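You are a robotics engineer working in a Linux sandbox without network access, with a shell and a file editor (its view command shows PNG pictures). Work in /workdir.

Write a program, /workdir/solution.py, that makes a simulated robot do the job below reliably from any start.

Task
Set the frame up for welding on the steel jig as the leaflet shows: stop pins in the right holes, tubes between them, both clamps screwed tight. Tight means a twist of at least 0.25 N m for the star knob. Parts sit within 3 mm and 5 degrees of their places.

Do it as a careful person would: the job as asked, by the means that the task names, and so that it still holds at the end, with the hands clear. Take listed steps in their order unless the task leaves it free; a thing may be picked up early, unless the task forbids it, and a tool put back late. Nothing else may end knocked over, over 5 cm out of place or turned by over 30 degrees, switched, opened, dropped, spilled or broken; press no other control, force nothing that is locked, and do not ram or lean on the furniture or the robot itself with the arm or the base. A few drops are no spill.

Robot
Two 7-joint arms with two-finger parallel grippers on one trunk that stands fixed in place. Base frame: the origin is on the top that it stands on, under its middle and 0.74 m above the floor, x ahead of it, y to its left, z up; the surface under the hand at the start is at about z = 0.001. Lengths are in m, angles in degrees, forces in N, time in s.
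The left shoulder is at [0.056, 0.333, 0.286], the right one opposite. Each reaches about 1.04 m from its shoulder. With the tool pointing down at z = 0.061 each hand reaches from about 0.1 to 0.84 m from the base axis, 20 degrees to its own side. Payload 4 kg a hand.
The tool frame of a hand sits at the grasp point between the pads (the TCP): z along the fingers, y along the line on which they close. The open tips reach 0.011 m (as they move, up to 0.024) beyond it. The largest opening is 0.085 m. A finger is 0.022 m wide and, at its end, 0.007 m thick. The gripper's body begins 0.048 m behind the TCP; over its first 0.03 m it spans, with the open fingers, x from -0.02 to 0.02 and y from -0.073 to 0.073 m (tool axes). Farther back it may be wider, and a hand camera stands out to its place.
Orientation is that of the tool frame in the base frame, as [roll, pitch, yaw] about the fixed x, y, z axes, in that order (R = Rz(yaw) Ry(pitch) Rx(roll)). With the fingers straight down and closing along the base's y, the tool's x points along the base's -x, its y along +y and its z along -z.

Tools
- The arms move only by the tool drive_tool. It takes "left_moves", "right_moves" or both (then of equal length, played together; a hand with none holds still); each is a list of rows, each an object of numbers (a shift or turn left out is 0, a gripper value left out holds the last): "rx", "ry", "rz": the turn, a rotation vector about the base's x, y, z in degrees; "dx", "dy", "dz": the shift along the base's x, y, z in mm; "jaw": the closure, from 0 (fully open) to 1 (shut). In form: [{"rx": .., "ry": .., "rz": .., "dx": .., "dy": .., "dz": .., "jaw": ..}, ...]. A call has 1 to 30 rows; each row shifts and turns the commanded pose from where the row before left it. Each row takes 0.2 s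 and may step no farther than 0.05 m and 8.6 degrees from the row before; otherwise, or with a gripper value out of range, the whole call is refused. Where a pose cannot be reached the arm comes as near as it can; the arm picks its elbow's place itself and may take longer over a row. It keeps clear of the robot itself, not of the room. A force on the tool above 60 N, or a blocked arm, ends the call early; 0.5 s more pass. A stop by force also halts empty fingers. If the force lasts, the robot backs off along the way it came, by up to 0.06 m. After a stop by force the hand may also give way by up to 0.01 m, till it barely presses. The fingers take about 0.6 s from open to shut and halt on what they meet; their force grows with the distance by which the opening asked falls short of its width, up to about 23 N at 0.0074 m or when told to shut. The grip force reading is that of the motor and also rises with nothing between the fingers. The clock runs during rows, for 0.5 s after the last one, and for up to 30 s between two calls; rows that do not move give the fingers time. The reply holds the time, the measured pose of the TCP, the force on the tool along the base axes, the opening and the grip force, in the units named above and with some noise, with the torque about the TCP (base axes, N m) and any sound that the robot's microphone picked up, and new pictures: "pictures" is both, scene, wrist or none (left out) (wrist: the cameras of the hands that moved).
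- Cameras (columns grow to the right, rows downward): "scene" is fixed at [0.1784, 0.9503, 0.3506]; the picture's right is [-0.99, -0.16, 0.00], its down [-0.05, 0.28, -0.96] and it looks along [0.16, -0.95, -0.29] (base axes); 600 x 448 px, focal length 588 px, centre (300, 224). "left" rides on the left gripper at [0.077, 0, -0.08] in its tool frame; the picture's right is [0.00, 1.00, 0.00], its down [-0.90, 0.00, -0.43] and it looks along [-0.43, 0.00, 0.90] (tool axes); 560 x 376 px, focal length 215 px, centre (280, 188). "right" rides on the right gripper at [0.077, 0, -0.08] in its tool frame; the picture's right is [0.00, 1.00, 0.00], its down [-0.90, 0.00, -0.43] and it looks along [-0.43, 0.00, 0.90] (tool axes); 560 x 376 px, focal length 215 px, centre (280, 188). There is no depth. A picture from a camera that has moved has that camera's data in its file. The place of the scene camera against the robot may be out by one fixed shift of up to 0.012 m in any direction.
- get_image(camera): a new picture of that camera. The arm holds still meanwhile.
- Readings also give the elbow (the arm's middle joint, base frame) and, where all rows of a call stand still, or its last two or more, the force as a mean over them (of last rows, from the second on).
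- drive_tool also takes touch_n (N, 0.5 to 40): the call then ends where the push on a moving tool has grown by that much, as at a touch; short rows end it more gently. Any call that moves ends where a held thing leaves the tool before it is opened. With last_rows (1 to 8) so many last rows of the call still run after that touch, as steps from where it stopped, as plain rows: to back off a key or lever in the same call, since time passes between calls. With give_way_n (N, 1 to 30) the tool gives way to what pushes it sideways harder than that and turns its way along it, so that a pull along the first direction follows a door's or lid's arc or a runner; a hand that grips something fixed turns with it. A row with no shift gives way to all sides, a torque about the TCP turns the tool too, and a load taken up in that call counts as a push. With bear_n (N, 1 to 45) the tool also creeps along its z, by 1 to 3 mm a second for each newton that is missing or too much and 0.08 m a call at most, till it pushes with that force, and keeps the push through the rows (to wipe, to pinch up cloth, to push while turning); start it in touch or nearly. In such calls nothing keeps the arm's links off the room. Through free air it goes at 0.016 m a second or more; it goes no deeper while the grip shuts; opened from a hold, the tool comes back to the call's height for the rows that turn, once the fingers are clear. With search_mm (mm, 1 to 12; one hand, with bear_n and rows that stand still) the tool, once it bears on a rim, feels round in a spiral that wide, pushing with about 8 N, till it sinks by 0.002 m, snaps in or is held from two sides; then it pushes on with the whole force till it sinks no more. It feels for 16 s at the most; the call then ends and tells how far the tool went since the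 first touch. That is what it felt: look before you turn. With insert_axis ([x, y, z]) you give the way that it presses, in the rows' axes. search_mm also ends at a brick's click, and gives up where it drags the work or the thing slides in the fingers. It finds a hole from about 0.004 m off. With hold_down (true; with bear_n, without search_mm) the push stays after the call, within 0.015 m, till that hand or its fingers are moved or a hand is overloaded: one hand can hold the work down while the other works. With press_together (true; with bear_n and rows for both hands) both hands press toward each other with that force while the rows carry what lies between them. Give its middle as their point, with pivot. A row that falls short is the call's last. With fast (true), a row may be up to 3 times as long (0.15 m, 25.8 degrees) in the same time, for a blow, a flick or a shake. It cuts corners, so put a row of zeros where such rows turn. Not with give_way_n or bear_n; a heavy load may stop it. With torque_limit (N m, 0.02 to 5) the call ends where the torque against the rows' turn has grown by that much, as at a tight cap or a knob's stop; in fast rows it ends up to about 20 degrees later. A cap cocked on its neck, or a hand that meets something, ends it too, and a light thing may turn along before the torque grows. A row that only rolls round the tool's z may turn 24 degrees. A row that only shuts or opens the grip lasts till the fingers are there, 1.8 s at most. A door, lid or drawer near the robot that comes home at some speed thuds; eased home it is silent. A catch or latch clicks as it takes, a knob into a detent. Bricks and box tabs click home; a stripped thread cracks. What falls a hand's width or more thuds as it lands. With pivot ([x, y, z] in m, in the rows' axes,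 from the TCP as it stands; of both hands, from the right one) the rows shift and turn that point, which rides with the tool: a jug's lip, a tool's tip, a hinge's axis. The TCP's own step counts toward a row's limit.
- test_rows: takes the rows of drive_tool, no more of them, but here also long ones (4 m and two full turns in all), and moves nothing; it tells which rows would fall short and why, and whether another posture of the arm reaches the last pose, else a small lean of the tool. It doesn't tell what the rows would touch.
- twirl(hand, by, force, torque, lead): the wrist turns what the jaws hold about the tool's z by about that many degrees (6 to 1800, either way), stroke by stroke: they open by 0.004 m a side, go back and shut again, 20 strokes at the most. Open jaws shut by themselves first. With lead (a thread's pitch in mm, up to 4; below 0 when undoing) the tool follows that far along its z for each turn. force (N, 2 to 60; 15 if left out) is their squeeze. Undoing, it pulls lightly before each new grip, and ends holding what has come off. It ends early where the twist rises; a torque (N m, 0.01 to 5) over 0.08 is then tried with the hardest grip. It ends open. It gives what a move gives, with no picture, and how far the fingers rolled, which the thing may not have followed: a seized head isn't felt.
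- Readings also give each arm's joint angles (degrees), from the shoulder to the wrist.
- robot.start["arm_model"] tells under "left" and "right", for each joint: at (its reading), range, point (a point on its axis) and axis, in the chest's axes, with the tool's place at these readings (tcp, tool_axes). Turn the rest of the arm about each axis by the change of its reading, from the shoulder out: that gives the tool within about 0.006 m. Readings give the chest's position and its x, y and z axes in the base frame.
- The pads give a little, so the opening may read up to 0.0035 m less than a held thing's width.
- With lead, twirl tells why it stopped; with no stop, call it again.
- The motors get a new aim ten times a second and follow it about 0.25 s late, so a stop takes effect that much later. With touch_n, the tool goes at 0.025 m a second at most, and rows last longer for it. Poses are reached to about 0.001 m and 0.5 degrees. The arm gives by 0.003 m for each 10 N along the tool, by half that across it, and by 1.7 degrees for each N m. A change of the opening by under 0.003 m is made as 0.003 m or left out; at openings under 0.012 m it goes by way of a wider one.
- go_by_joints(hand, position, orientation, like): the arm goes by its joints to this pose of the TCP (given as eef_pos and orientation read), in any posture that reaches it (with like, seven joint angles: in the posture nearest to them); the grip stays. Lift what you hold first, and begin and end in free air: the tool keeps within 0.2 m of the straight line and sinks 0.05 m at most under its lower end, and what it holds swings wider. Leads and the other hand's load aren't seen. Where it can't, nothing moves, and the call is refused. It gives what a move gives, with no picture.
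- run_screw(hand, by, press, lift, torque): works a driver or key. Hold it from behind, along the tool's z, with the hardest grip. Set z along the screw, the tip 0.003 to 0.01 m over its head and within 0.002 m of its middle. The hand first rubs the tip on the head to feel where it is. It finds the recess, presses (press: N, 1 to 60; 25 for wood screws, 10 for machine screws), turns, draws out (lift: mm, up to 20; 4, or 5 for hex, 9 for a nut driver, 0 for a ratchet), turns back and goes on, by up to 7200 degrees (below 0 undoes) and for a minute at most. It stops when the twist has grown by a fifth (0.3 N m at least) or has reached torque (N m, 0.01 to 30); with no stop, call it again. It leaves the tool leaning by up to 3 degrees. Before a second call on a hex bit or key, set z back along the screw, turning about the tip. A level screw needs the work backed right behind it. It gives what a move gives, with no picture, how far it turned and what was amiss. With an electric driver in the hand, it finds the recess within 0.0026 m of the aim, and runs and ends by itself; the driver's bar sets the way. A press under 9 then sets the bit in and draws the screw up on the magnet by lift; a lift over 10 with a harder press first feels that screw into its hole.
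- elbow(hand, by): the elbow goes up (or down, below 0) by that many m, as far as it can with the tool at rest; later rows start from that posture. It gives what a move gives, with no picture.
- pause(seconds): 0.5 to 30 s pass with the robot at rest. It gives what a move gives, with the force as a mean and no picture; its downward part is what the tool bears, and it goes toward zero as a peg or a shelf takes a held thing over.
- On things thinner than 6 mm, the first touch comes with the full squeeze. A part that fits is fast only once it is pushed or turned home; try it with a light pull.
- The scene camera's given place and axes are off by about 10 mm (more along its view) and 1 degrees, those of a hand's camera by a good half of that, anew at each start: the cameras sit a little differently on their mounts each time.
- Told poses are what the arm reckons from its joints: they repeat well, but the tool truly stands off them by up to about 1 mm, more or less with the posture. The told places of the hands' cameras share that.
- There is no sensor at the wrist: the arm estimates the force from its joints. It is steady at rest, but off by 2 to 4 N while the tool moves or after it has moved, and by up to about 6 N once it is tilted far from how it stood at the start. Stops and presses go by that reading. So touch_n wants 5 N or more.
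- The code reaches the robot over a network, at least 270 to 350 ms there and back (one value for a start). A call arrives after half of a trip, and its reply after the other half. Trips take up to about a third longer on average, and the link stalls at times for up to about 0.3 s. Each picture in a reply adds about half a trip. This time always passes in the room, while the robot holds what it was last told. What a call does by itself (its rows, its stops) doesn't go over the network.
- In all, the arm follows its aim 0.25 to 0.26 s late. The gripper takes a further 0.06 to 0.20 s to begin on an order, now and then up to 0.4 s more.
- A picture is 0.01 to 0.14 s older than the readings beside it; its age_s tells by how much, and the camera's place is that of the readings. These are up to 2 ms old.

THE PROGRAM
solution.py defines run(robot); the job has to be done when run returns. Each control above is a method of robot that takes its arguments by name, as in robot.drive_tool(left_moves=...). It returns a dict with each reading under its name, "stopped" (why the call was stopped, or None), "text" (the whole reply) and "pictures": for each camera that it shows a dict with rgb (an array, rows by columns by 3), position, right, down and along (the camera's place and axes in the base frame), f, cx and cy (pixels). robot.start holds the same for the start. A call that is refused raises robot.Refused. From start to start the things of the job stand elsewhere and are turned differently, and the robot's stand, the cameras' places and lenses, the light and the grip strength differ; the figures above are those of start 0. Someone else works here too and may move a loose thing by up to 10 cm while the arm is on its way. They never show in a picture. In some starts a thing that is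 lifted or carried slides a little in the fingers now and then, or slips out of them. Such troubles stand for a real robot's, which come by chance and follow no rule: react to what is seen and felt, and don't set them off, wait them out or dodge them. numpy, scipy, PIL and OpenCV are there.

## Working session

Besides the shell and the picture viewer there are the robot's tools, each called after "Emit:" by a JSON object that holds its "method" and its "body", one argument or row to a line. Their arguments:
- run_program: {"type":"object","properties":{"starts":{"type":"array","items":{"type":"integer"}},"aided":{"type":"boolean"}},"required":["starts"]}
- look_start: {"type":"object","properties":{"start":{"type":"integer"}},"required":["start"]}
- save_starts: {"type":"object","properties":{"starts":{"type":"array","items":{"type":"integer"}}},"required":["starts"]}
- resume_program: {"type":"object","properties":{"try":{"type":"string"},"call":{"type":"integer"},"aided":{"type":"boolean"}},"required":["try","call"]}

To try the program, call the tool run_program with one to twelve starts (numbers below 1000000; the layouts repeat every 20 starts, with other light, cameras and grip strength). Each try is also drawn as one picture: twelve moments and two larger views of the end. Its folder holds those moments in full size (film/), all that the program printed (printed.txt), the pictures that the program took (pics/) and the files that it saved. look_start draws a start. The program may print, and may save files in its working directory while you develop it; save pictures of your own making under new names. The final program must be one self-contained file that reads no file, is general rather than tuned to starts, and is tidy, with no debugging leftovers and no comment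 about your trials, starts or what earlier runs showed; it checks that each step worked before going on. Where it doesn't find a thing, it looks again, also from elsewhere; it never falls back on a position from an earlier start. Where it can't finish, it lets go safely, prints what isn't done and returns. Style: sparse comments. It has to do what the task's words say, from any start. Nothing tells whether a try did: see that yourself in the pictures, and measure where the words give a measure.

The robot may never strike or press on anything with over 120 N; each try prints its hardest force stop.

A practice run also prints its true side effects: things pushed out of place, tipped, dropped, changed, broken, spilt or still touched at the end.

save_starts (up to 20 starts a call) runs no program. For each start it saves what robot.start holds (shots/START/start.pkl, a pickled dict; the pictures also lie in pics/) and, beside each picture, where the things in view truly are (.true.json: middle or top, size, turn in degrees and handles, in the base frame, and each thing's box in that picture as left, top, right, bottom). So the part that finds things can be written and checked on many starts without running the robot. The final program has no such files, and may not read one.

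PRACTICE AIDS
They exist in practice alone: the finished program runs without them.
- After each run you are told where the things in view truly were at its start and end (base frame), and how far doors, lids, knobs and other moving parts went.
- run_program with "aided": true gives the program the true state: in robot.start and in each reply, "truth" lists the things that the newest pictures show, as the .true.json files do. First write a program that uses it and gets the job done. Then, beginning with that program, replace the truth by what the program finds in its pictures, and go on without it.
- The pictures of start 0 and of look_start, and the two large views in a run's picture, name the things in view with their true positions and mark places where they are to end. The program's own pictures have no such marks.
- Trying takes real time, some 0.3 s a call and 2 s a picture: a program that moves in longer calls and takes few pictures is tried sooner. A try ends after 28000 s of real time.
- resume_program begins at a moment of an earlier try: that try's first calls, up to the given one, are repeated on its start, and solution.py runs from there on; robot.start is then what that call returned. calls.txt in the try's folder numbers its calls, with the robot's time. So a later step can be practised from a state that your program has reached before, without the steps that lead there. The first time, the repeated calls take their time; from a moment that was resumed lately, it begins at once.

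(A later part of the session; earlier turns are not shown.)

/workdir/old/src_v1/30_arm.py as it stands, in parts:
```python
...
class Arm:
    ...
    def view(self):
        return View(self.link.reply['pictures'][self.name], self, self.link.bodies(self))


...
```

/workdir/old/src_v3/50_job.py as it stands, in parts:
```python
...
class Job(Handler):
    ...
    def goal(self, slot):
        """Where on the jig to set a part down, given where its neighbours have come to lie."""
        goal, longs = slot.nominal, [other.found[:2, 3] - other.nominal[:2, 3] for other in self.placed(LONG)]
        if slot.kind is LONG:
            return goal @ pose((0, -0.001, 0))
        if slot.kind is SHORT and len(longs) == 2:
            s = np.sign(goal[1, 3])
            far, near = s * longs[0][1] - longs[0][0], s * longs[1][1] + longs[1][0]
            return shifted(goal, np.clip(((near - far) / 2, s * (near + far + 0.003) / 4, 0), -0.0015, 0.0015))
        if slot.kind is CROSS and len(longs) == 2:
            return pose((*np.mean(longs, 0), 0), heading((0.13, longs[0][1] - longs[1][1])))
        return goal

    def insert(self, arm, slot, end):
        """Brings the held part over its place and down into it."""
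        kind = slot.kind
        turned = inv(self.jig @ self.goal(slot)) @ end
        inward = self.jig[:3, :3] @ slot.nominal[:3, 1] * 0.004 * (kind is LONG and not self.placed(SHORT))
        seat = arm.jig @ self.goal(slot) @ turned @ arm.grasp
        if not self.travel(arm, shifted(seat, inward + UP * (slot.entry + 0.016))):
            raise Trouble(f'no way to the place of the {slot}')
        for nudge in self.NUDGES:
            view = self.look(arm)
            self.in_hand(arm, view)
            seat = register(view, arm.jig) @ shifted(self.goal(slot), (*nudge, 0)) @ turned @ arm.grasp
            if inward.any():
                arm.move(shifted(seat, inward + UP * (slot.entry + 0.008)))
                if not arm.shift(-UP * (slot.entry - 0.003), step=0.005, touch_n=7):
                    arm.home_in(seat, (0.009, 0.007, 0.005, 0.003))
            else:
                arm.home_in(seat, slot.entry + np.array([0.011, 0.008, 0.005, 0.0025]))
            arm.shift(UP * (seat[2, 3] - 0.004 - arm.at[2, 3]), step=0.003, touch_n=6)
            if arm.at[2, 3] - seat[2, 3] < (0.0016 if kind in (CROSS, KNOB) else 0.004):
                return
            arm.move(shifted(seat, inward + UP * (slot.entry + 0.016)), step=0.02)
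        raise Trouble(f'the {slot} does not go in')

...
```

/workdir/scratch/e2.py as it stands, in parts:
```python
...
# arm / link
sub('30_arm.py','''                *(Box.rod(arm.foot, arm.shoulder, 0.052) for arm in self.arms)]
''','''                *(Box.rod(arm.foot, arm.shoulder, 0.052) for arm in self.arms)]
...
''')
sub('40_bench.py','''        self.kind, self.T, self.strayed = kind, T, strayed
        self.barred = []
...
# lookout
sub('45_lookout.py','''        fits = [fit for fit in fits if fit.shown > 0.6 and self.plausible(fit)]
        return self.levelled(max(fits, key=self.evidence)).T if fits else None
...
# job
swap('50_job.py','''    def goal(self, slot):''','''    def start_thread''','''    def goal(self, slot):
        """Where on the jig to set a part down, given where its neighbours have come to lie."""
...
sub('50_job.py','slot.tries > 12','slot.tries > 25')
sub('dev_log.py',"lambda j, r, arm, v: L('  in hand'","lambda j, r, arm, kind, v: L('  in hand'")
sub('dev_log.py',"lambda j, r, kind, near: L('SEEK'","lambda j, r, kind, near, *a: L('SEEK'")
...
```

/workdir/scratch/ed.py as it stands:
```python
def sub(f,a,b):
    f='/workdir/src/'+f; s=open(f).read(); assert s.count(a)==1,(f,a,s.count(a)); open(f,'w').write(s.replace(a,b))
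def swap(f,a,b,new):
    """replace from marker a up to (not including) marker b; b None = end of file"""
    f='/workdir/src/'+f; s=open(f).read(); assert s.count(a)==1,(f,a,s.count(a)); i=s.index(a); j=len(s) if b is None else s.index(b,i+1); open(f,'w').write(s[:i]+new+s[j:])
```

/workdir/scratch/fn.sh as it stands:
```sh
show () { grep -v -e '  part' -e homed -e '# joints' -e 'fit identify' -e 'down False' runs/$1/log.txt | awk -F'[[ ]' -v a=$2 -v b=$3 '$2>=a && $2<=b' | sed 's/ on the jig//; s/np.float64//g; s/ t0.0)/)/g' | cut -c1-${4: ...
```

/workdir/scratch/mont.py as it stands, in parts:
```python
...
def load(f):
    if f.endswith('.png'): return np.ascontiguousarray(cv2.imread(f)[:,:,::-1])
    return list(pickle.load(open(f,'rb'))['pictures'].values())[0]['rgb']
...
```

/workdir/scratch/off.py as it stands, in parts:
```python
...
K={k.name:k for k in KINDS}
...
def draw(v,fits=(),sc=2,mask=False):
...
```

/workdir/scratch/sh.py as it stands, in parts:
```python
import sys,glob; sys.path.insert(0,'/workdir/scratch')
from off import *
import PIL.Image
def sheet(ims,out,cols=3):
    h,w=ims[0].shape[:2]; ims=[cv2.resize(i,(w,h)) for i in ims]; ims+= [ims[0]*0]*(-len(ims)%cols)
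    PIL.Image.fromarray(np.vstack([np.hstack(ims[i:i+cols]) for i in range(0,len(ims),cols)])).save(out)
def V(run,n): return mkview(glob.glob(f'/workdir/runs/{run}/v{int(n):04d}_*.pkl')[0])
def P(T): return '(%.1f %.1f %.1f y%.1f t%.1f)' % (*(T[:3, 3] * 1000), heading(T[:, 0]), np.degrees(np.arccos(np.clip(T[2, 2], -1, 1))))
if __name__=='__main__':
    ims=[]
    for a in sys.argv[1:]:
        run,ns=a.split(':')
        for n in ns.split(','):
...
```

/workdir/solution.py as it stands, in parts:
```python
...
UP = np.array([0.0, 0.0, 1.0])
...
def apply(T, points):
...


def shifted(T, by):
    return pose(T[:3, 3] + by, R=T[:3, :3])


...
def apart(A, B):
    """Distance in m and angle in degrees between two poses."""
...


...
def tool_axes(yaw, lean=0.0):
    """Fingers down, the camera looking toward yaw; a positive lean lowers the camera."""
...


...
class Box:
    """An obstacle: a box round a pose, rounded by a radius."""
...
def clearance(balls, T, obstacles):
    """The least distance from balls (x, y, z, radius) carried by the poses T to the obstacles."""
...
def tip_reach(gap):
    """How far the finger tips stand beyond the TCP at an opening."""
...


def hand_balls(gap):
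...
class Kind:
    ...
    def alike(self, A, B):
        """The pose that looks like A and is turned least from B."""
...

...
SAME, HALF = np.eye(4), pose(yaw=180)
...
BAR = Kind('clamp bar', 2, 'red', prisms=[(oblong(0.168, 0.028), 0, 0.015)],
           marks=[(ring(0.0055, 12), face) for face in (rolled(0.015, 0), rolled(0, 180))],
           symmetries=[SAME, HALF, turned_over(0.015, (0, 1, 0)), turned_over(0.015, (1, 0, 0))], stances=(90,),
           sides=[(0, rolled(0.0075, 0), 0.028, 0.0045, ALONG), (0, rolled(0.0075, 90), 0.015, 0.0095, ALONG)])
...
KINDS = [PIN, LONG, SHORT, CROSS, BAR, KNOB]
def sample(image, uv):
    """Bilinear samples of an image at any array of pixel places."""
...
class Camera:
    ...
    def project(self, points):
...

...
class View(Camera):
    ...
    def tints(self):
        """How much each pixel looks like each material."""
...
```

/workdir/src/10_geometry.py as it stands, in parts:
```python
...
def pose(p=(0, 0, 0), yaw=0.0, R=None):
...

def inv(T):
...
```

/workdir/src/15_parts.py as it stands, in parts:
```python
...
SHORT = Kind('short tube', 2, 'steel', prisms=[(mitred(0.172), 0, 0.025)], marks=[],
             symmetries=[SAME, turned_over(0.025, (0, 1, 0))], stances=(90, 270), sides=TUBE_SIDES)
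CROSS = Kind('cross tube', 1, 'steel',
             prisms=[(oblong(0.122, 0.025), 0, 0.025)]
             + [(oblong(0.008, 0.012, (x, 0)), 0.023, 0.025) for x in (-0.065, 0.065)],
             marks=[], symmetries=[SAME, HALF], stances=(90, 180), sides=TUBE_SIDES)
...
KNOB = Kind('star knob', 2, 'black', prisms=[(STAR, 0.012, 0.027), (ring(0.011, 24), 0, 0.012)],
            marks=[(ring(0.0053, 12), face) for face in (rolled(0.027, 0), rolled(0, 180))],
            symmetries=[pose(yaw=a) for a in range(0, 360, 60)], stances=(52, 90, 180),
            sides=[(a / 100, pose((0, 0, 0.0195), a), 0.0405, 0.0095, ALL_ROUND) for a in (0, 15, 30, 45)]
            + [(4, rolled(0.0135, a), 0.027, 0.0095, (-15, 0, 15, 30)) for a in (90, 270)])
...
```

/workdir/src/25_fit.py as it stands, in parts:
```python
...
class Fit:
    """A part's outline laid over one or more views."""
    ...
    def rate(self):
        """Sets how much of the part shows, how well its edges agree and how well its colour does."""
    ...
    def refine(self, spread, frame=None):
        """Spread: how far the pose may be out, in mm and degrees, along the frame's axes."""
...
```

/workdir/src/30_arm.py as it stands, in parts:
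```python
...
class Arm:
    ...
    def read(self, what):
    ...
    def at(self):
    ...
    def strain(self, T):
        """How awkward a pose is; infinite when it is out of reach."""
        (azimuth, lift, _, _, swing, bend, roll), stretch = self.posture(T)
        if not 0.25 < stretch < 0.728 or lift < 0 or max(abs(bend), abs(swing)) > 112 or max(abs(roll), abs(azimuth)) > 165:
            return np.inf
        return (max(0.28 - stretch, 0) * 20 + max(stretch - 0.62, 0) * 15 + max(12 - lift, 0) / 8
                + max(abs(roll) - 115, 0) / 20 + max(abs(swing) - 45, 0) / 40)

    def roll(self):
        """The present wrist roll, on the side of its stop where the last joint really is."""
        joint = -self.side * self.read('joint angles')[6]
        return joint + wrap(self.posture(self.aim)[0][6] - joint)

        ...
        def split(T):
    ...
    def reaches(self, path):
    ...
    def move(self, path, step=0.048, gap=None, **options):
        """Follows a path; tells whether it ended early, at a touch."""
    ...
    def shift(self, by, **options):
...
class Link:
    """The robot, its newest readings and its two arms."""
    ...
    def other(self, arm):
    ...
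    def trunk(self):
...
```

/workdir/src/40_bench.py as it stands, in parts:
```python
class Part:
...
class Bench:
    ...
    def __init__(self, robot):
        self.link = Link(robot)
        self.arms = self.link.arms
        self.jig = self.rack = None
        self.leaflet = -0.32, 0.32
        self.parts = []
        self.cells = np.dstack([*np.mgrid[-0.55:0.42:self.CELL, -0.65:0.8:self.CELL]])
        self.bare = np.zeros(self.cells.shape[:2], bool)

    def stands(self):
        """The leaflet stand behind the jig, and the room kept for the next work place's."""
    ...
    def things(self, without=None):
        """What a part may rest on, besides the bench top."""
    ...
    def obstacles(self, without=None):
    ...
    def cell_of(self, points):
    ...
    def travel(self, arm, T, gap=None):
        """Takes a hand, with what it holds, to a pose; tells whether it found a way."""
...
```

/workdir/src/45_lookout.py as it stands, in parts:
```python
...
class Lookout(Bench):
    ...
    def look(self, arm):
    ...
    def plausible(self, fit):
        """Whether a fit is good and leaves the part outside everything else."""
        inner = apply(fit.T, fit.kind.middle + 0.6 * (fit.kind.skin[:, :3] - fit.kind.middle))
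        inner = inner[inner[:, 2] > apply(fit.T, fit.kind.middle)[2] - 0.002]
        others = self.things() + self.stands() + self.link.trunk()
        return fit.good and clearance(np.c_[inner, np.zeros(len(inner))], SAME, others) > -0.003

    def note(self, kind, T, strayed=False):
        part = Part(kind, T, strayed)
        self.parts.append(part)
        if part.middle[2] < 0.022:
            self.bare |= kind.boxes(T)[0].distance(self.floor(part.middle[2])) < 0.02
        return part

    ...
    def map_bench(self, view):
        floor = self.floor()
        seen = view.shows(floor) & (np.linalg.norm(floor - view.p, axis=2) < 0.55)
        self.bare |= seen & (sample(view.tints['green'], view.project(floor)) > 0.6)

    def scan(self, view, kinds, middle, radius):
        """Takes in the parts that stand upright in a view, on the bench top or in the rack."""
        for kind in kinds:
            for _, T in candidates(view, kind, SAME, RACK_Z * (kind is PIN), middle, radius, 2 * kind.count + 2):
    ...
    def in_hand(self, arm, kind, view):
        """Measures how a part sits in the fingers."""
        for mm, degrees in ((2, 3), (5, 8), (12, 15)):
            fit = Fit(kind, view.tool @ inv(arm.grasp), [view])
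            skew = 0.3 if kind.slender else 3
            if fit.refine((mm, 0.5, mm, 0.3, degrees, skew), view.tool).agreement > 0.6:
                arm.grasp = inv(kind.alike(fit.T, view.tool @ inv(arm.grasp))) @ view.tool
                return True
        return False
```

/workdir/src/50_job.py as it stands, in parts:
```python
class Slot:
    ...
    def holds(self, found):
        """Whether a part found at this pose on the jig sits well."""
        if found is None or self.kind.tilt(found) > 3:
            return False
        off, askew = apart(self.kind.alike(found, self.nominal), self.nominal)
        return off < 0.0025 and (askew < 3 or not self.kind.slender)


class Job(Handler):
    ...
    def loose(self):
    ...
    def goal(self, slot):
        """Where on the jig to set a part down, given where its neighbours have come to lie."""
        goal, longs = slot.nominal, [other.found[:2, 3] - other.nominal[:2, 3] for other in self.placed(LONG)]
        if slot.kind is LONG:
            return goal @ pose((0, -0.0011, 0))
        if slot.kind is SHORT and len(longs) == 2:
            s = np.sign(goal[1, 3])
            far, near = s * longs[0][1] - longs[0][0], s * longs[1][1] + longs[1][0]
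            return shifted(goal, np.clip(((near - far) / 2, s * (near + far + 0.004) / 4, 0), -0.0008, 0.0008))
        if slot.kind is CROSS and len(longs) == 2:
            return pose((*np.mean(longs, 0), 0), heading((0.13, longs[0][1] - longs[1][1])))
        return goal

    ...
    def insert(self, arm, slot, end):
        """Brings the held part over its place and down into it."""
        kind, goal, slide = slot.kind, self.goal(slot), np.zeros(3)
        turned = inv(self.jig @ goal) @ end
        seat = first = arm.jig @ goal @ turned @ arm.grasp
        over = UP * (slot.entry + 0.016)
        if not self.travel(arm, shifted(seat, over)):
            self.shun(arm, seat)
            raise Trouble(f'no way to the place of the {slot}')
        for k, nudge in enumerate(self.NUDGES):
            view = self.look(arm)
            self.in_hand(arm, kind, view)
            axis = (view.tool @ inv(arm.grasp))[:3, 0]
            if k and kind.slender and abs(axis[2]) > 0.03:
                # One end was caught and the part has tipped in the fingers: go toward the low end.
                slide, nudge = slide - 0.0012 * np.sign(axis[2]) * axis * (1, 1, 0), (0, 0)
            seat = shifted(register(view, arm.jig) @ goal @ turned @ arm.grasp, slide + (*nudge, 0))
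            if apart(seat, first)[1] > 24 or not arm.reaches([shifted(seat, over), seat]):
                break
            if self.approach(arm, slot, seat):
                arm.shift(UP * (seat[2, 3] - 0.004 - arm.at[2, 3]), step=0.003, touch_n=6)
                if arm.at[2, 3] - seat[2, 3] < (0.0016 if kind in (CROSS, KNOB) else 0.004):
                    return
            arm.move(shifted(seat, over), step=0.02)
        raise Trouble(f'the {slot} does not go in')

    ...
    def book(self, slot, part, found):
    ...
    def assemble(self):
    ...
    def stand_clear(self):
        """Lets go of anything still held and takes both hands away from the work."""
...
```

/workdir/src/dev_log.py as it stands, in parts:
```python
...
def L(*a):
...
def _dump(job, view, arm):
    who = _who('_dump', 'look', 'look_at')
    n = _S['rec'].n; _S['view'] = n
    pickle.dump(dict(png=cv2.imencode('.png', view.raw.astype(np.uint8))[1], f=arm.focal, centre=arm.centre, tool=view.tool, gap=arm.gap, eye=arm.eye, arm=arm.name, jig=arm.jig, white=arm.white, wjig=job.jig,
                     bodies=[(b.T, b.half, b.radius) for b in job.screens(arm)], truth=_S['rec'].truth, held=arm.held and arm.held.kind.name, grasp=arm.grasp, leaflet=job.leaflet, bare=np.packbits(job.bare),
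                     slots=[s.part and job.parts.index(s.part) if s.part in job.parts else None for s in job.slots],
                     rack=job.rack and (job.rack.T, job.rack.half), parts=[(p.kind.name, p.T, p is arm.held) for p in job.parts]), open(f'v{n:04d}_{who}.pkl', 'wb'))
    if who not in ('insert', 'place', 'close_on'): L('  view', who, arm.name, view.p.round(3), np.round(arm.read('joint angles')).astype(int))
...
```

```bash
cd /workdir && . scratch/fn.sh; show 014_start11 168 250 170 | grep -v "view\|sightings\|in hand"; echo; show 014_start10 440 609 170 | grep -v "view\|sightings\|in hand"
```

```text
[168 330s]   down True [ 0.1 -0.1 -0.7] [-0.7, 0.4, -0.4]
[172 333s] INSPECT [('stop ', '(0.1 -0.5 -0.0 y70.5)')]
[172 333s] == stop pin at x = 100 mm, y = 100 mm try 1 cpu 29
[172 333s] plan stop pin (472.6 414.8 26.0 y7.9) ('left', 'pick', '(472.6 414.8 55.0 y-52.1 t180.0)', 'drop', '(480.2 156.0 64.0 y-89.9 t180.0)', 'gap', (0.037), 'cost', 
[175 339s]    fit spot stop pin (473.1 413.8 26.0 y-1.0) sh1.00 m1.00 ag1.00 ti0.96 err[-0.9 -0.2  0. ] yaw-90.0 tilt0
[179 344s] pick True gap 0.0248 [0.2, 0.5, 2.2]
[182 350s]    fit in_hand stop pin (479.1 154.0 70.5 y91.9 t0.6) sh1.00 m0.91 ag0.82 ti0.95 err[-0.9  1.1 -1.5] yaw-128.0 tilt0
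[188 358s]   down True [ 0.1 -0.2 -0.8] [-0.2, -1.9, 0.5]
[192 362s] INSPECT [('stop ', '(0.5 -0.7 0.0 y89.8)')]
[192 362s] == stop pin at x = -100 mm, y = 100 mm try 1 cpu 30
[192 362s] plan stop pin (286.5 414.6 26.0 y-13.3) ('left', 'pick', '(286.5 414.6 55.0 y-43.3 t180.0)', 'drop', '(280.2 155.7 64.0 y-104.9 t180.0)', 'gap', (0.037), 'cost
[195 366s]    fit spot stop pin (287.1 414.0 26.0 y-15.9) sh1.00 m1.00 ag1.00 ti0.90 err[-0.9  0.  -0. ] yaw-90.0 tilt0
[199 372s] pick True gap 0.0248 [-0.6, -1.2, 1.7]
[202 378s]    fit in_hand stop pin (280.9 155.4 70.1 y74.2 t0.8) sh1.00 m0.92 ag0.86 ti0.95 err[-1.   0.5 -0.9] yaw-152.0 tilt0
[208 386s]   down True [ 0.1 -0.  -0.9] [1.3, 0.0, 0.8]
[212 389s] INSPECT [('stop ', '(-0.4 -0.5 -0.0 y74.5)')]
[212 389s] == stop pin at x = 50 mm, y = 150 mm try 1 cpu 32
[212 389s] plan stop pin (410.7 414.8 26.0 y13.1) ('left', 'pick', '(410.7 414.8 55.0 y-46.9 t180.0)', 'drop', '(430.1 205.9 64.0 y-74.9 t180.0)', 'gap', (0.037), 'cost',
[215 394s]    fit spot stop pin (411.2 413.9 26.0 y10.0) sh1.00 m1.00 ag1.00 ti0.95 err[-0.8 -0.1 -0. ] yaw-90.0 tilt0
[219 399s] pick True gap 0.0248 [1.1, -1.6, 1.8]
[222 404s]    fit in_hand stop pin (429.6 212.0 72.0 y103.6 t2.5) sh1.00 m0.51 ag0.35 ti0.64 err[-0.3 -1.4 16. ] yaw-113.0 tilt29
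[222 404s]    fit in_hand stop pin (428.8 216.5 59.5 y105.8 t29.4) sh0.50 m0.93 ag0.91 ti0.96 err[-0.2 -0.8  2.4] yaw-113.0 tilt29
[222 404s] TROUBLE in insert : the stop pin at x = 50 mm, y = 150 mm does not go in
[225 410s]    fit in_hand stop pin (413.0 413.6 83.1 y132.6 t0.7) sh1.00 m0.95 ag0.81 ti0.96 err[-0.1 -0.3 -0.9] yaw-82.0 tilt1
[227 414s]   down True [126.  267.7   4.1] [0.8, -0.9, 2.6]
[236 428s]    fit levelled stop pin (412.1 414.2 26.0 y-133.5) sh1.00 m0.89 ag0.85 ti0.98 err[-0.9  0.2 -0. ] yaw-82.0 tilt0
[236 428s] SEEK stop pin [0.412 0.414 0.034] ('(412.1 414.2 26.0 y-133.5)', 'err[-0.9  0.2 -0. ] yaw-82.0 tilt0')
[236 428s] INSPECT []
[236 428s] == stop pin at x = 50 mm, y = 150 mm try 2 cpu 42
[236 428s] plan stop pin (412.1 414.2 26.0 y-133.5) ('left', 'pick', '(412.1 414.2 55.0 y-58.5 t180.0)', 'drop', '(430.1 205.9 64.0 y-89.9 t180.0)', 'gap', (0.037), 'cost
[239 435s]    fit spot stop pin (412.1 414.4 26.0 y-140.2) sh1.00 m1.00 ag1.00 ti0.96 err[-0.9  0.4 -0. ] yaw-82.0 tilt0
[243 441s] pick True gap 0.0248 [0.3, -0.3, 0.3]
[246 446s]    fit in_hand stop pin (430.5 205.7 70.5 y93.7 t0.3) sh1.00 m0.89 ag0.81 ti0.95 err[-0.6  0.8 -0.5] yaw-113.0 tilt0

[442 957s]   # REFUSED go_by_joints it found no way there; nothing moved
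[454 1002s]   no travel right (-264.7 -120.0 270.1 y150.0 t180.0) [-160.0, 11.8, 4.1, 137.5, 22.2, 12.4, -37.0]
[454 1002s]   no travel right (-286.5 -192.9 270.1 y180.0 t180.0) [-160.0, 11.8, 4.1, 137.5, 22.2, 12.4, -37.0]
[454 1002s]   no travel right (-209.4 -67.8 270.1 y120.0 t180.0) [-160.0, 11.8, 4.1, 137.5, 22.2, 12.4, -37.0]
[461 1035s]   # REFUSED go_by_joints it found no way there; nothing moved
[528 1307s]   no travel right (180.0 279.3 264.9 y120.0 t160.0) [32.0, 21.2, -3.2, 123.2, -34.1, 28.0, 84.5]
[563 1437s]    fit levelled star knob (592.4 159.0 -0.0 y115.9) sh1.00 m1.00 ag0.99 ti0.94 no truth
[563 1437s] SEEK star knob [-0.14  -0.197  0.013] ('(592.4 159.0 -0.0 y115.9)', 'no truth')
[563 1437s] TROUBLE in pick : the star knob is not where it was
[566 1449s] INSPECT [('clamp', '(0.5 0.1 0.0 y-179.8)')]
[566 1449s] == star knob at x = 0 mm, y = -50 mm try 2 cpu 284
[566 1449s] plan star knob (592.4 159.0 -0.0 y115.9) ('left', 'pick', '(592.4 159.0 32.3 y55.9 t180.0)', 'drop', '(331.0 -195.2 117.0 y-0.1 t180.0)', 'gap', (0.0525), 'co
[569 1456s]    fit spot star knob (592.4 158.9 -0.0 y116.3) sh1.00 m0.94 ag0.92 ti0.75 no truth
[573 1463s] pick True gap 0.0406 [-0.5, -2.2, 1.8]
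[577 1474s]    fit in_hand star knob (330.2 -193.2 104.4 y-179.3 t0.3) sh1.00 m0.80 ag0.66 ti0.91 no truth
[583 1480s]   down True [-0.2  0.1 -1.4] [0.1, -1.9, 3.2]
[589 1488s] INSPECT [('star ', '(0.4 -0.4 -0.0 y115.3)')]
[600 1576s]   # twirl ['fingers rolled: 880.0', 'strokes: 6']
[601 1636s]   # twirl ['fingers rolled: 720.0', 'strokes: 5']
[602 1702s]   # twirl ['fingers rolled: 522.0', 'strokes: 6', 'stopped: the twist at the wrist rose to the torque asked for']
[603 1714s]   # twirl ['fingers rolled: 1.0', 'strokes: 2', 'stopped: the twist at the wrist rose to the torque asked for']
[606 1716s] TIGHT star knob at x = 0 mm, y = -50 mm True (-0.7 -49.8 40.0 y19.9)
[609 1725s] end, cpu 287
```

```bash
cd /workdir && . scratch/fn.sh; grep -h "  part\|missing\|view survey\|leaflet" runs/014_start10/log.txt | cut -c1-150; show 014_start10 425 452 200 | head -30; grep -c "view survey" runs/014_start*/log.txt | tr '\n' ' '; grep -h missing runs/014_start*/log.txt | cut -c1-80 | tr '\n' ' '; echo; show 014_start6 408 421 260 | grep -v view; show 014_start6 453 470 200 | grep -v view
```

```text
[49 105s] leaflet [-0.205  0.235]
[52 111s]   view survey right [0.28  0.185 0.36 ] [ 70  32 -19  76  31  75 -95]
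[55 125s]   view survey right [ 0.439 -0.576  0.361] [-10  13  23  97  -5  71 -25]
[59 135s]   view survey right [ 0.243 -0.67   0.36 ] [-53   3  10 108   0  69   4]
[59 135s]   part long tube (288.4 98.9 -0.0 y176.7 t0.0) err[ 0.4 -1.1 -0.5] yaw177.0 tilt0
[59 135s]   part star knob (471.0 275.4 -0.0 y22.6 t0.0) err[-0.  -0.6 -0.5] yaw22.0 tilt0
[59 135s]   part long tube (275.9 -368.4 0.0 y-2.0 t0.0) err[-0.1  0.6 -0.5] yaw-2.0 tilt0
[59 135s]   part short tube (429.2 -435.6 -0.0 y-11.0 t0.0) err[-0.8  0.4 -0.5] yaw-11.0 tilt0
[59 135s]   part short tube (410.1 -497.3 -0.0 y3.5 t0.0) err[ 0.1 -0.3 -0.5] yaw4.0 tilt0
[59 135s]   part cross tube (402.1 -579.6 -0.0 y163.0 t0.0) err[-0.9  0.4 -0.5] yaw-107.0 tilt0
[59 135s]   part clamp bar (227.8 -496.2 -0.0 y69.3 t0.0) err[-0.2  0.8 -0.5] yaw69.0 tilt0
[59 135s]   part clamp bar (50.3 -492.2 -0.0 y123.4 t0.0) err[-0.7 -0.2 -0.5] yaw123.0 tilt0
[59 135s]   part star knob (-139.6 -197.1 -0.0 y29.6 t0.0) no truth
[59 135s] missing []
[426 793s]   # twirl ['fingers rolled: 840.0', 'strokes: 6']
[427 853s]   # twirl ['fingers rolled: 720.0', 'strokes: 5']
[428 918s]   # twirl ['fingers rolled: 552.0', 'strokes: 6', 'stopped: the twist at the wrist rose to the torque asked for']
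[429 930s]   # twirl ['fingers rolled: 1.0', 'strokes: 2', 'stopped: the twist at the wrist rose to the torque asked for']
[432 933s]   view tighten right [ 0.382 -0.144  0.264] [ 62  16  27 113 -10  53 -78]
[432 933s] TIGHT star knob at x = 0 mm, y = 50 mm True (-0.3 49.8 40.0 y26.8)
[432 933s] == star knob at x = 0 mm, y = -50 mm try 1 cpu 48
[432 933s] plan star knob (-139.6 -197.1 -0.0 y29.6) ('left', 'pick', '(-139.6 -197.1 32.3 y-30.4 t180.0)', 'drop', '(331.0 -195.2 117.0 y-0.1 t180.0)', 'gap', (0.0525), 'cost', (1.4), 'G', array([-0.
[438 951s]   # REFUSED go_by_joints it found no way there; nothing moved
[439 953s]   view pick left [-0.076 -0.232  0.202] [  91   50  -39   76   32   64 -102]
[439 953s]    fit spot star knob (-136.9 -201.1 -0.0 y35.5) sh1.00 m0.10 ag0.05 ti0.19 no truth
[439 953s]    fit spot star knob (-121.6 -200.4 -0.0 y28.8) sh1.00 m0.10 ag0.05 ti0.22 no truth
[439 953s]   SHUN pick left (-139.6 -197.1 32.3 y-30.4 t180.0)
[442 957s]   # REFUSED go_by_joints it found no way there; nothing moved
[443 958s]   view seek left [-0.129 -0.214  0.296] [  85   57  -79   87   75   88 -107]
[443 958s]   sightings 0 []
[447 972s]   view seek left [ 0.077 -0.197  0.346] [ 96  32   0  70   0  77 -96]
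[447 972s]   sightings 6 [('(-358.9 -394.1 19.4 y32.4 t91.6)', (0.66)), ('(-345.1 -422.0 32.6 y157.5 t106.1)', (0.8))]
runs/014_start10/log.txt:3 runs/014_start11/log.txt:9 runs/014_start12/log.txt:2 runs/014_start13/log.txt:3 runs/014_start14/log.txt:5 runs/014_start15/log.txt:3 runs/014_start16/log.txt:3 runs/014_start17/log.txt:5 runs/014_start6/log.txt:8 runs/014_start7/log.txt:4 runs/014_start8/log.txt:3 runs/014_start9/log.txt:13 [59 135s] missing [] [88 202s] missing [] [54 123s] missing [] [60 135s] missing [] [77 190s] missing [] [63 137s] missing [] [58 125s] missing [] [72 168s] missing [] [89 230s] missing [] [63 142s] missing [] [63 141s] missing [] [101 246s] missing [] 
[409 779s]    fit in_hand clamp bar (280.6 54.9 103.0 y179.9 t0.1) sh1.00 m0.99 ag0.98 ti0.55 err[ 0.6 -0.1 -0.5] yaw0.0 tilt0
[409 779s]   in hand True (0.0 0.0 26.1 y180.0 t179.9) jig (0.1 0.2 0.0 y0.0)
[415 787s]   down True [-0.2 -0.5  0.3] [0.6, 0.4, -2.2]
[419 791s] INSPECT [('clamp', '(-0.2 -0.7 0.0 y179.8)')]
[419 791s] == clamp bar at x = 0 mm, y = -50 mm try 1 cpu 54
[419 791s] plan clamp bar (-60.7 -351.0 0.0 y102.3) ('left', 'pick', '(-66.0 -326.7 25.6 y-77.7 t165.0)', 'drop', '(256.2 -45.5 85.6 y0.1 t165.0)', 'gap', (0.04), 'cost', (6.3), 'G', array([0.025, 0.   , 0.026]))
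[420 791s]   # test_rows ['left hand would fall short: row 15 (row 15: the arm would meet the other arm; short by 0.033 m and 0.0 degrees; no clear posture reaches the last pose from here; it does with the tool turned by [3.0, -14.0, 4.0] degrees about the bas
[453 876s] INSPECT [('clamp', '(-0.5 -0.5 0.0 y179.8)')]
[453 876s] == clamp bar at x = 0 mm, y = -50 mm try 2 cpu 80
[461 902s]   sightings 1 [('(-61.1 -350.7 0.6 y102.0 t1.0)', (1.0))]
[464 910s]   # REFUSED go_by_joints it found no way there; nothing moved
[465 911s]   sightings 2 [('(-60.8 -350.0 0.4 y102.1 t2.2)', (1.0)), ('(-75.1 -353.3 8.4 y102.0 t78.2)', (0.33))]
[465 911s]    fit levelled clamp bar (-60.9 -350.5 0.0 y102.1) sh1.00 m1.00 ag1.00 ti0.98 err[ 0.1 -0.5 -0.5] yaw-78.0 tilt0
[465 911s] SEEK clamp bar [-0.061 -0.351  0.008] ('(-60.9 -350.5 0.0 y102.1)', 'err[ 0.1 -0.5 -0.5] yaw-78.0 tilt0')
[465 911s] == clamp bar at x = 0 mm, y = -50 mm try 3 cpu 87
[465 911s] plan clamp bar (-60.9 -350.5 0.0 y102.1) ('left', 'pick', '(-66.1 -326.2 25.6 y102.1 t165.0)', 'drop', '(306.0 -45.5 85.6 y0.1 t165.0)', 'gap', (0.04), 'cost', (9.8), 'G', array([-0.025,  0
[466 911s]   # REFUSED go_by_joints it found no way there; nothing moved
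[466 911s]   no travel left (-66.1 -326.2 110.6 y102.1 t165.0) [99.9, 61.4, -28.6, 32.8, 24.7, 89.2, 95.0]
[467 911s]   # REFUSED go_by_joints it found no way there; nothing moved
[467 911s]   no travel left (-66.1 -326.2 110.6 y102.1 t165.0) [99.9, 61.4, -28.6, 32.8, 24.7, 89.2, 95.0]
[468 911s]   # REFUSED go_by_joints it found no way there; nothing moved
[468 911s]   no travel left (-66.1 -326.2 80.6 y102.1 t165.0) [99.9, 61.4, -28.6, 32.8, 24.7, 89.2, 95.0]
[469 911s]   # REFUSED go_by_joints it found no way there; nothing moved
[469 911s]   no travel left (-66.1 -326.2 80.6 y102.1 t165.0) [99.9, 61.4, -28.6, 32.8, 24.7, 89.2, 95.0]
[469 911s]   SHUN pick left (-66.1 -326.2 25.6 y102.1 t165.0)
[469 911s] pick False gap 0.0853 [0.5, 0.7, 0.6]
[469 911s] plan clamp bar (-60.9 -350.5 0.0 y102.1) ('right', 'pick', '(-57.5 -366.3 23.6 y-77.9 t135.0)', 'drop', '(297.2 -45.5 83.6 y0.1 t135.0)', 'gap', (0.04), 'cost', (11.1), 'G', array([-0.016, 
[470 911s]   # REFUSED go_by_joints it found no way there; nothing moved
[470 911s]   no travel left (252.7 692.1 290.0 y62.0 t180.0) [99.9, 61.4, -28.6, 32.8, 24.7, 89.2, 95.0]
```

```bash
cd /workdir && cat > scratch/t13.py <<'EOF'
import sys,os,re; sys.path.insert(0,'/workdir/scratch')
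from sh import *
ims=[]
for run,n,kind in (('014_start14',306,SHORT),('014_start14',356,CROSS)):
    v=V(run,n); g=v.d['grasp']; f=Fit(kind,v.tool@inv(g),[v]).rate(); print(f.match,f.agreement,f.evidence)
    f2=Fit(kind,v.tool@inv(g),[v]).refine((2,.5,2,.3,3,.3),v.tool); print(f2.match,f2.agreement,f2.evidence,P(inv(f.T)@f2.T))
    ims.append(draw(v,[(f,(0,255,0)),(f2,(255,0,0))],2))
v=V('014_start10',59); ims.append(draw(v,[(Fit(KNOB,pose((-.1396,-.1971,0),29.6),[v]),(255,0,0))],2))
f=Fit(KNOB,pose((-.1396,-.1971,0),29.6),[v]).rate(); print(f.match,f.agreement,f.tint,f.evidence,f.shown,np.linalg.norm(v.p-f.T[:3,3]))
ims.append(draw(V('014_start10',439),[],2))
sheet(ims,'scratch/sh.png',2)
EOF
python3 scratch/t13.py
```

```text
0.9657414637613988 0.8692174818420756 16.824107333024344
0.9563098709422646 0.9050327954510002 16.746563934286435 (-1.6 0.0 -0.2 y0.0 t0.4)
0.8996192625080004 0.7623096312540002 20.314185998042426
0.8840529252147722 0.5982764626073861 19.258788329561554 (0.1 0.1 -0.0 y0.0 t0.1)
0.7375058440527965 0.6717801986659835 0.6355181896970385 8.676618759731454 1.0 0.7066238688324725
```

View /workdir/scratch/sh.png

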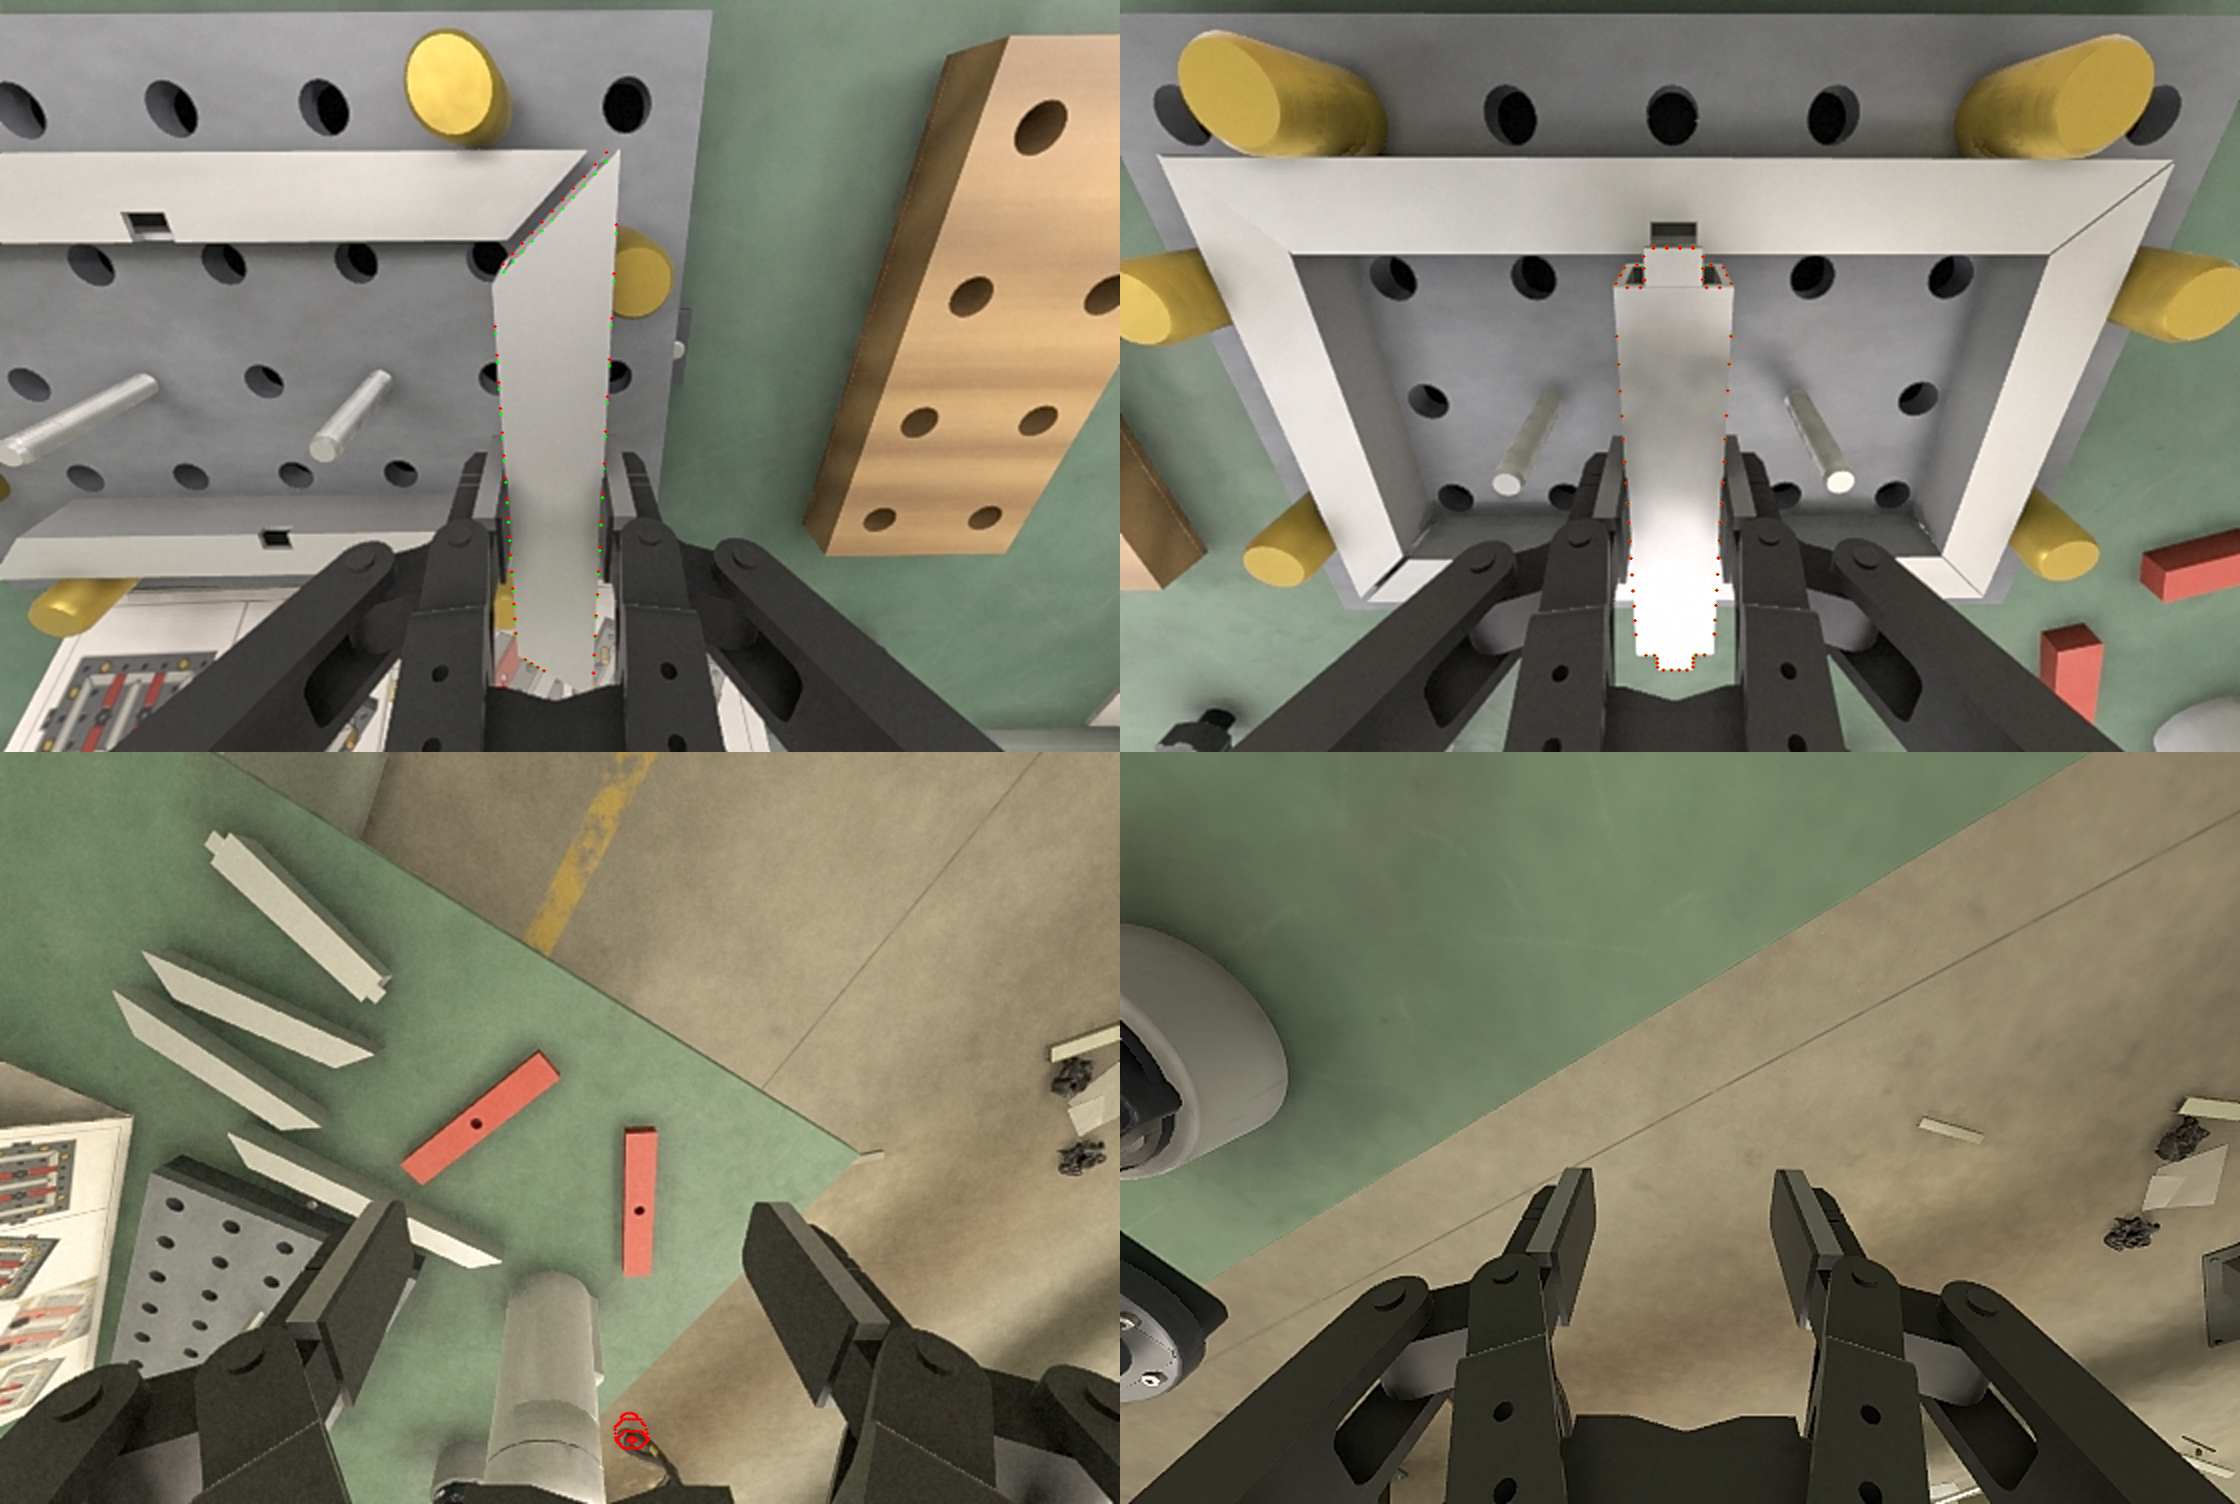

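```bash
cd /workdir && cat > scratch/e3.py <<'EOF'
import sys; sys.path.insert(0,'/workdir/scratch')
from ed import *
swap('30_arm.py','''        if not 0.25 < stretch < 0.728''','''    def roll(self)''','''        apart_by = np.linalg.norm((apply(T, (0, 0, -self.HAND)) - self.link.other(self).shoulder)[:2])
        if (not 0.25 < stretch < 0.728 or lift < 0 or apart_by < 0.18 or not -86 < self.side * azimuth < 165
                or max(abs(bend), abs(swing)) > 112 or abs(roll) > 165):
            return np.inf
        return (max(0.28 - stretch, 0) * 20 + max(stretch - 0.62, 0) * 15 + max(12 - lift, 0) / 8
                + max(abs(roll) - 115, 0) / 20 + max(abs(swing) - 45, 0) / 40 + max(0.26 - apart_by, 0) * 15)

''')
sub('40_bench.py','''        self.bare = np.zeros(self.cells.shape[:2], bool)
''','''        self.bare = np.zeros(self.cells.shape[:2], bool)
        self.outline = np.zeros((1, 1, 2), np.int32)
''')
sub('45_lookout.py','''        self.bare |= seen & (sample(view.tints['green'], view.project(floor)) > 0.6)
''','''        self.bare |= seen & (sample(view.tints['green'], view.project(floor)) > 0.6)
        solid = np.argwhere(ndimage.binary_opening(self.bare, iterations=2))
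        if len(solid):
            self.outline = cv2.convexHull(solid.astype(np.int32))
''')
swap('45_lookout.py','''        """Whether a fit is good and leaves''','''    def note(''','''        """Whether a fit is good and leaves the part over the bench and outside everything else."""
        middle = apply(fit.T, fit.kind.middle)
        inner = middle + 0.6 * (apply(fit.T, fit.kind.skin[:, :3]) - middle)
        inner = inner[inner[:, 2] > middle[2] - 0.002]
        others = self.things() + self.stands() + self.link.trunk()
        return (fit.good and cv2.pointPolygonTest(self.outline, np.float32(self.cell_of(middle)), True) > -3
                and clearance(np.c_[inner, np.zeros(len(inner))], SAME, others) > -0.003)

''')
swap('45_lookout.py','''        for mm, degrees in ((2, 3), (5, 8), (12, 15)):''',None,'''        known = Fit(kind, view.tool @ inv(arm.grasp), [view]).rate()
        for mm, degrees in ((2, 3), (5, 8), (12, 15)):
            fit = Fit(kind, known.T, [view]).refine((mm, 0.5, mm, 0.3, degrees, 0.3 if kind.slender else 3), view.tool)
            # An edge behind a slender part can pass for its end, so a jump has to fit clearly better.
            jump = apart(fit.T, known.T)[0] > 0.0007
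            if kind.slender and known.agreement > 0.6 and fit.match < known.match + 0.03 * jump:
                return True
            if fit.agreement > 0.6:
                arm.grasp = inv(kind.alike(fit.T, known.T)) @ view.tool
                return True
        return False
''')
sub('50_job.py','near + far + 0.004','near + far + 0.002')
sub('50_job.py','pose((0, -0.0011, 0))','pose((0, -0.001, 0))')
sub('50_job.py','return off < 0.0025 and','return off < 0.0024 and')
sub('50_job.py','''        seat = first = arm.jig''','''        seat = arm.jig''')
sub('50_job.py','''            if apart(seat, first)[1] > 24 or not arm.reaches([shifted(seat, over), seat]):
''','''            room = clearance(hand_balls(arm.gap), seat, self.obstacles())
            if room < -0.0015 or not arm.reaches([shifted(seat, over), seat]):
''')
sub('dev_log.py','rack=job.rack and','foot=arm.foot, shoulder=arm.shoulder, tight=[s.tight for s in job.slots], rack=job.rack and')
EOF
python3 scratch/e3.py
cat > scratch/mkres.py <<'EOF'
"""mkres.py RUN CALL [tail.py]: solution.py that resumes with the state of the last view at or before CALL."""
import sys,os; sys.path.insert(0,'/workdir/scratch')
from off import *
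import base64
run,call=sys.argv[1],int(sys.argv[2])
fs=[f for f in sorted(glob.glob(f'/workdir/runs/{run}/v*.pkl')) if int(os.path.basename(f)[1:5])<=call]
last={}
for f in fs[::-1]:
    d=pickle.load(open(f,'rb')); last.setdefault(d['arm'],d); last.setdefault('any',d)
    if len(last)==3: break
j=Job(types.SimpleNamespace(start=pickle.load(open(f"/workdir/shots/{int(run.split('start')[1])%20}/start.pkl",'rb'))))
arms=[]
for a in j.arms:
    v=last[a.name]; d={k:x for k,x in a.__dict__.items() if k!='link'}
    d.update(eye=v['eye'],jig=v['jig'],white=v['white'],focal=v['f'],centre=v['centre'],foot=v.get('foot',a.foot),shoulder=v.get('shoulder',a.shoulder)); arms.append(d)
v=last['any']; S={k:v.get(k) for k in ('wjig','rack','parts','slots','leaflet','bare','tight','grasp','arm')}; S['arms']=arms
tail=f'''
import base64
STATE = {base64.b64encode(pickle.dumps(S))!r}
def restore(robot):
    S = pickle.loads(base64.b64decode(STATE)); K = {{k.name: k for k in KINDS}}
    def link_init(self, robot):
        self.robot, self.reply = robot, robot.start; self.arms = []
        for d in S['arms']:
            a = Arm.__new__(Arm); a.__dict__.update(d); a.link = self; a.aim = a.at; self.arms.append(a)
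    Link.__init__ = link_init
    j = Job(robot); j.jig = S['wjig']; j.rack = Box(*S['rack']); j.leaflet = S['leaflet']
    j.bare = np.unpackbits(S['bare'])[:j.bare.size].reshape(j.bare.shape).astype(bool)
    j.outline = cv2.convexHull(np.argwhere(ndimage.binary_opening(j.bare, iterations=2)).astype(np.int32))
    j.parts = [Part(K[n], T, False) for n, T, h in S['parts']]
    for p, (n, T, h) in zip(j.parts, S['parts']):
        if h: a = [a for a in j.arms if a.name == S['arm']][0]; a.held, a.grasp, a.width = p, S['grasp'], a.gap
    for k, (s, i) in enumerate(zip(j.slots, S['slots'])):
        if i is not None: j.book(s, j.parts[i], inv(j.jig) @ j.parts[i].T); s.tight = bool(S['tight'] and S['tight'][k])
    return j
def _run(robot):
    j = restore(robot)
    try: j.assemble()
    except (Stuck, Trouble) as r: print('Stopped', r)
    j.stand_clear(); print([str(s) for s in j.slots if not s.done])
'''
os.system('/workdir/build.sh log')
open('/workdir/solution.py','a').write(tail+(open(sys.argv[3]).read() if sys.argv[3:] else ''))
EOF
cat > scratch/x_drag.py <<'EOF'
def _run(robot):
    j = restore(robot); arm = j.arms[0]
    part = [p for p in j.loose() if p.kind is SHORT][0]
    def truth(name): 
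        j.look(arm); L('TRUTH', [(t['centre'], t['yaw'], t.get('tilt')) for t in robot.truth if t['name'] == name and t['centre'][2] < 0.03])
    def drag(top, yaw, way, n, name):
        T = pose(top + UP * tip_reach(0), R=tool_axes(yaw))
        assert j.travel(arm, shifted(T, UP * 0.06), 0.0)
        truth(name)
        arm.move(shifted(T, UP * 0.012))
        L('touch', arm.shift(-UP * 0.018, step=0.003, touch_n=n), arm.at[:3, 3], arm.read('wrist_force'))
        arm.shift(way, step=0.004); L('dragged', arm.at[:3, 3], arm.read('wrist_force'))
        arm.shift(UP * 0.06); truth(name)
    drag(part.middle + UP * 0.0125, 2, np.array([0, 0.03, 0]), 7, 'short tube')
    cross = [p for p in j.loose() if p.kind is CROSS][0]
    drag(cross.middle + UP * 0.0125, 0, np.array([0.04, 0, 0]), 12, 'cross tube')
    bar = max([p for p in j.loose() if p.kind is BAR], key=lambda p: p.T[0, 3])
    drag(bar.middle + UP * 0.0075 + bar.T[:3, 0] * 0.02, 0, np.array([0, -0.03, 0]), 7, 'clamp bar')
EOF
python3 scratch/mkres.py 014_start17 341 scratch/x_drag.py
```

```text
1828 solution.py
```

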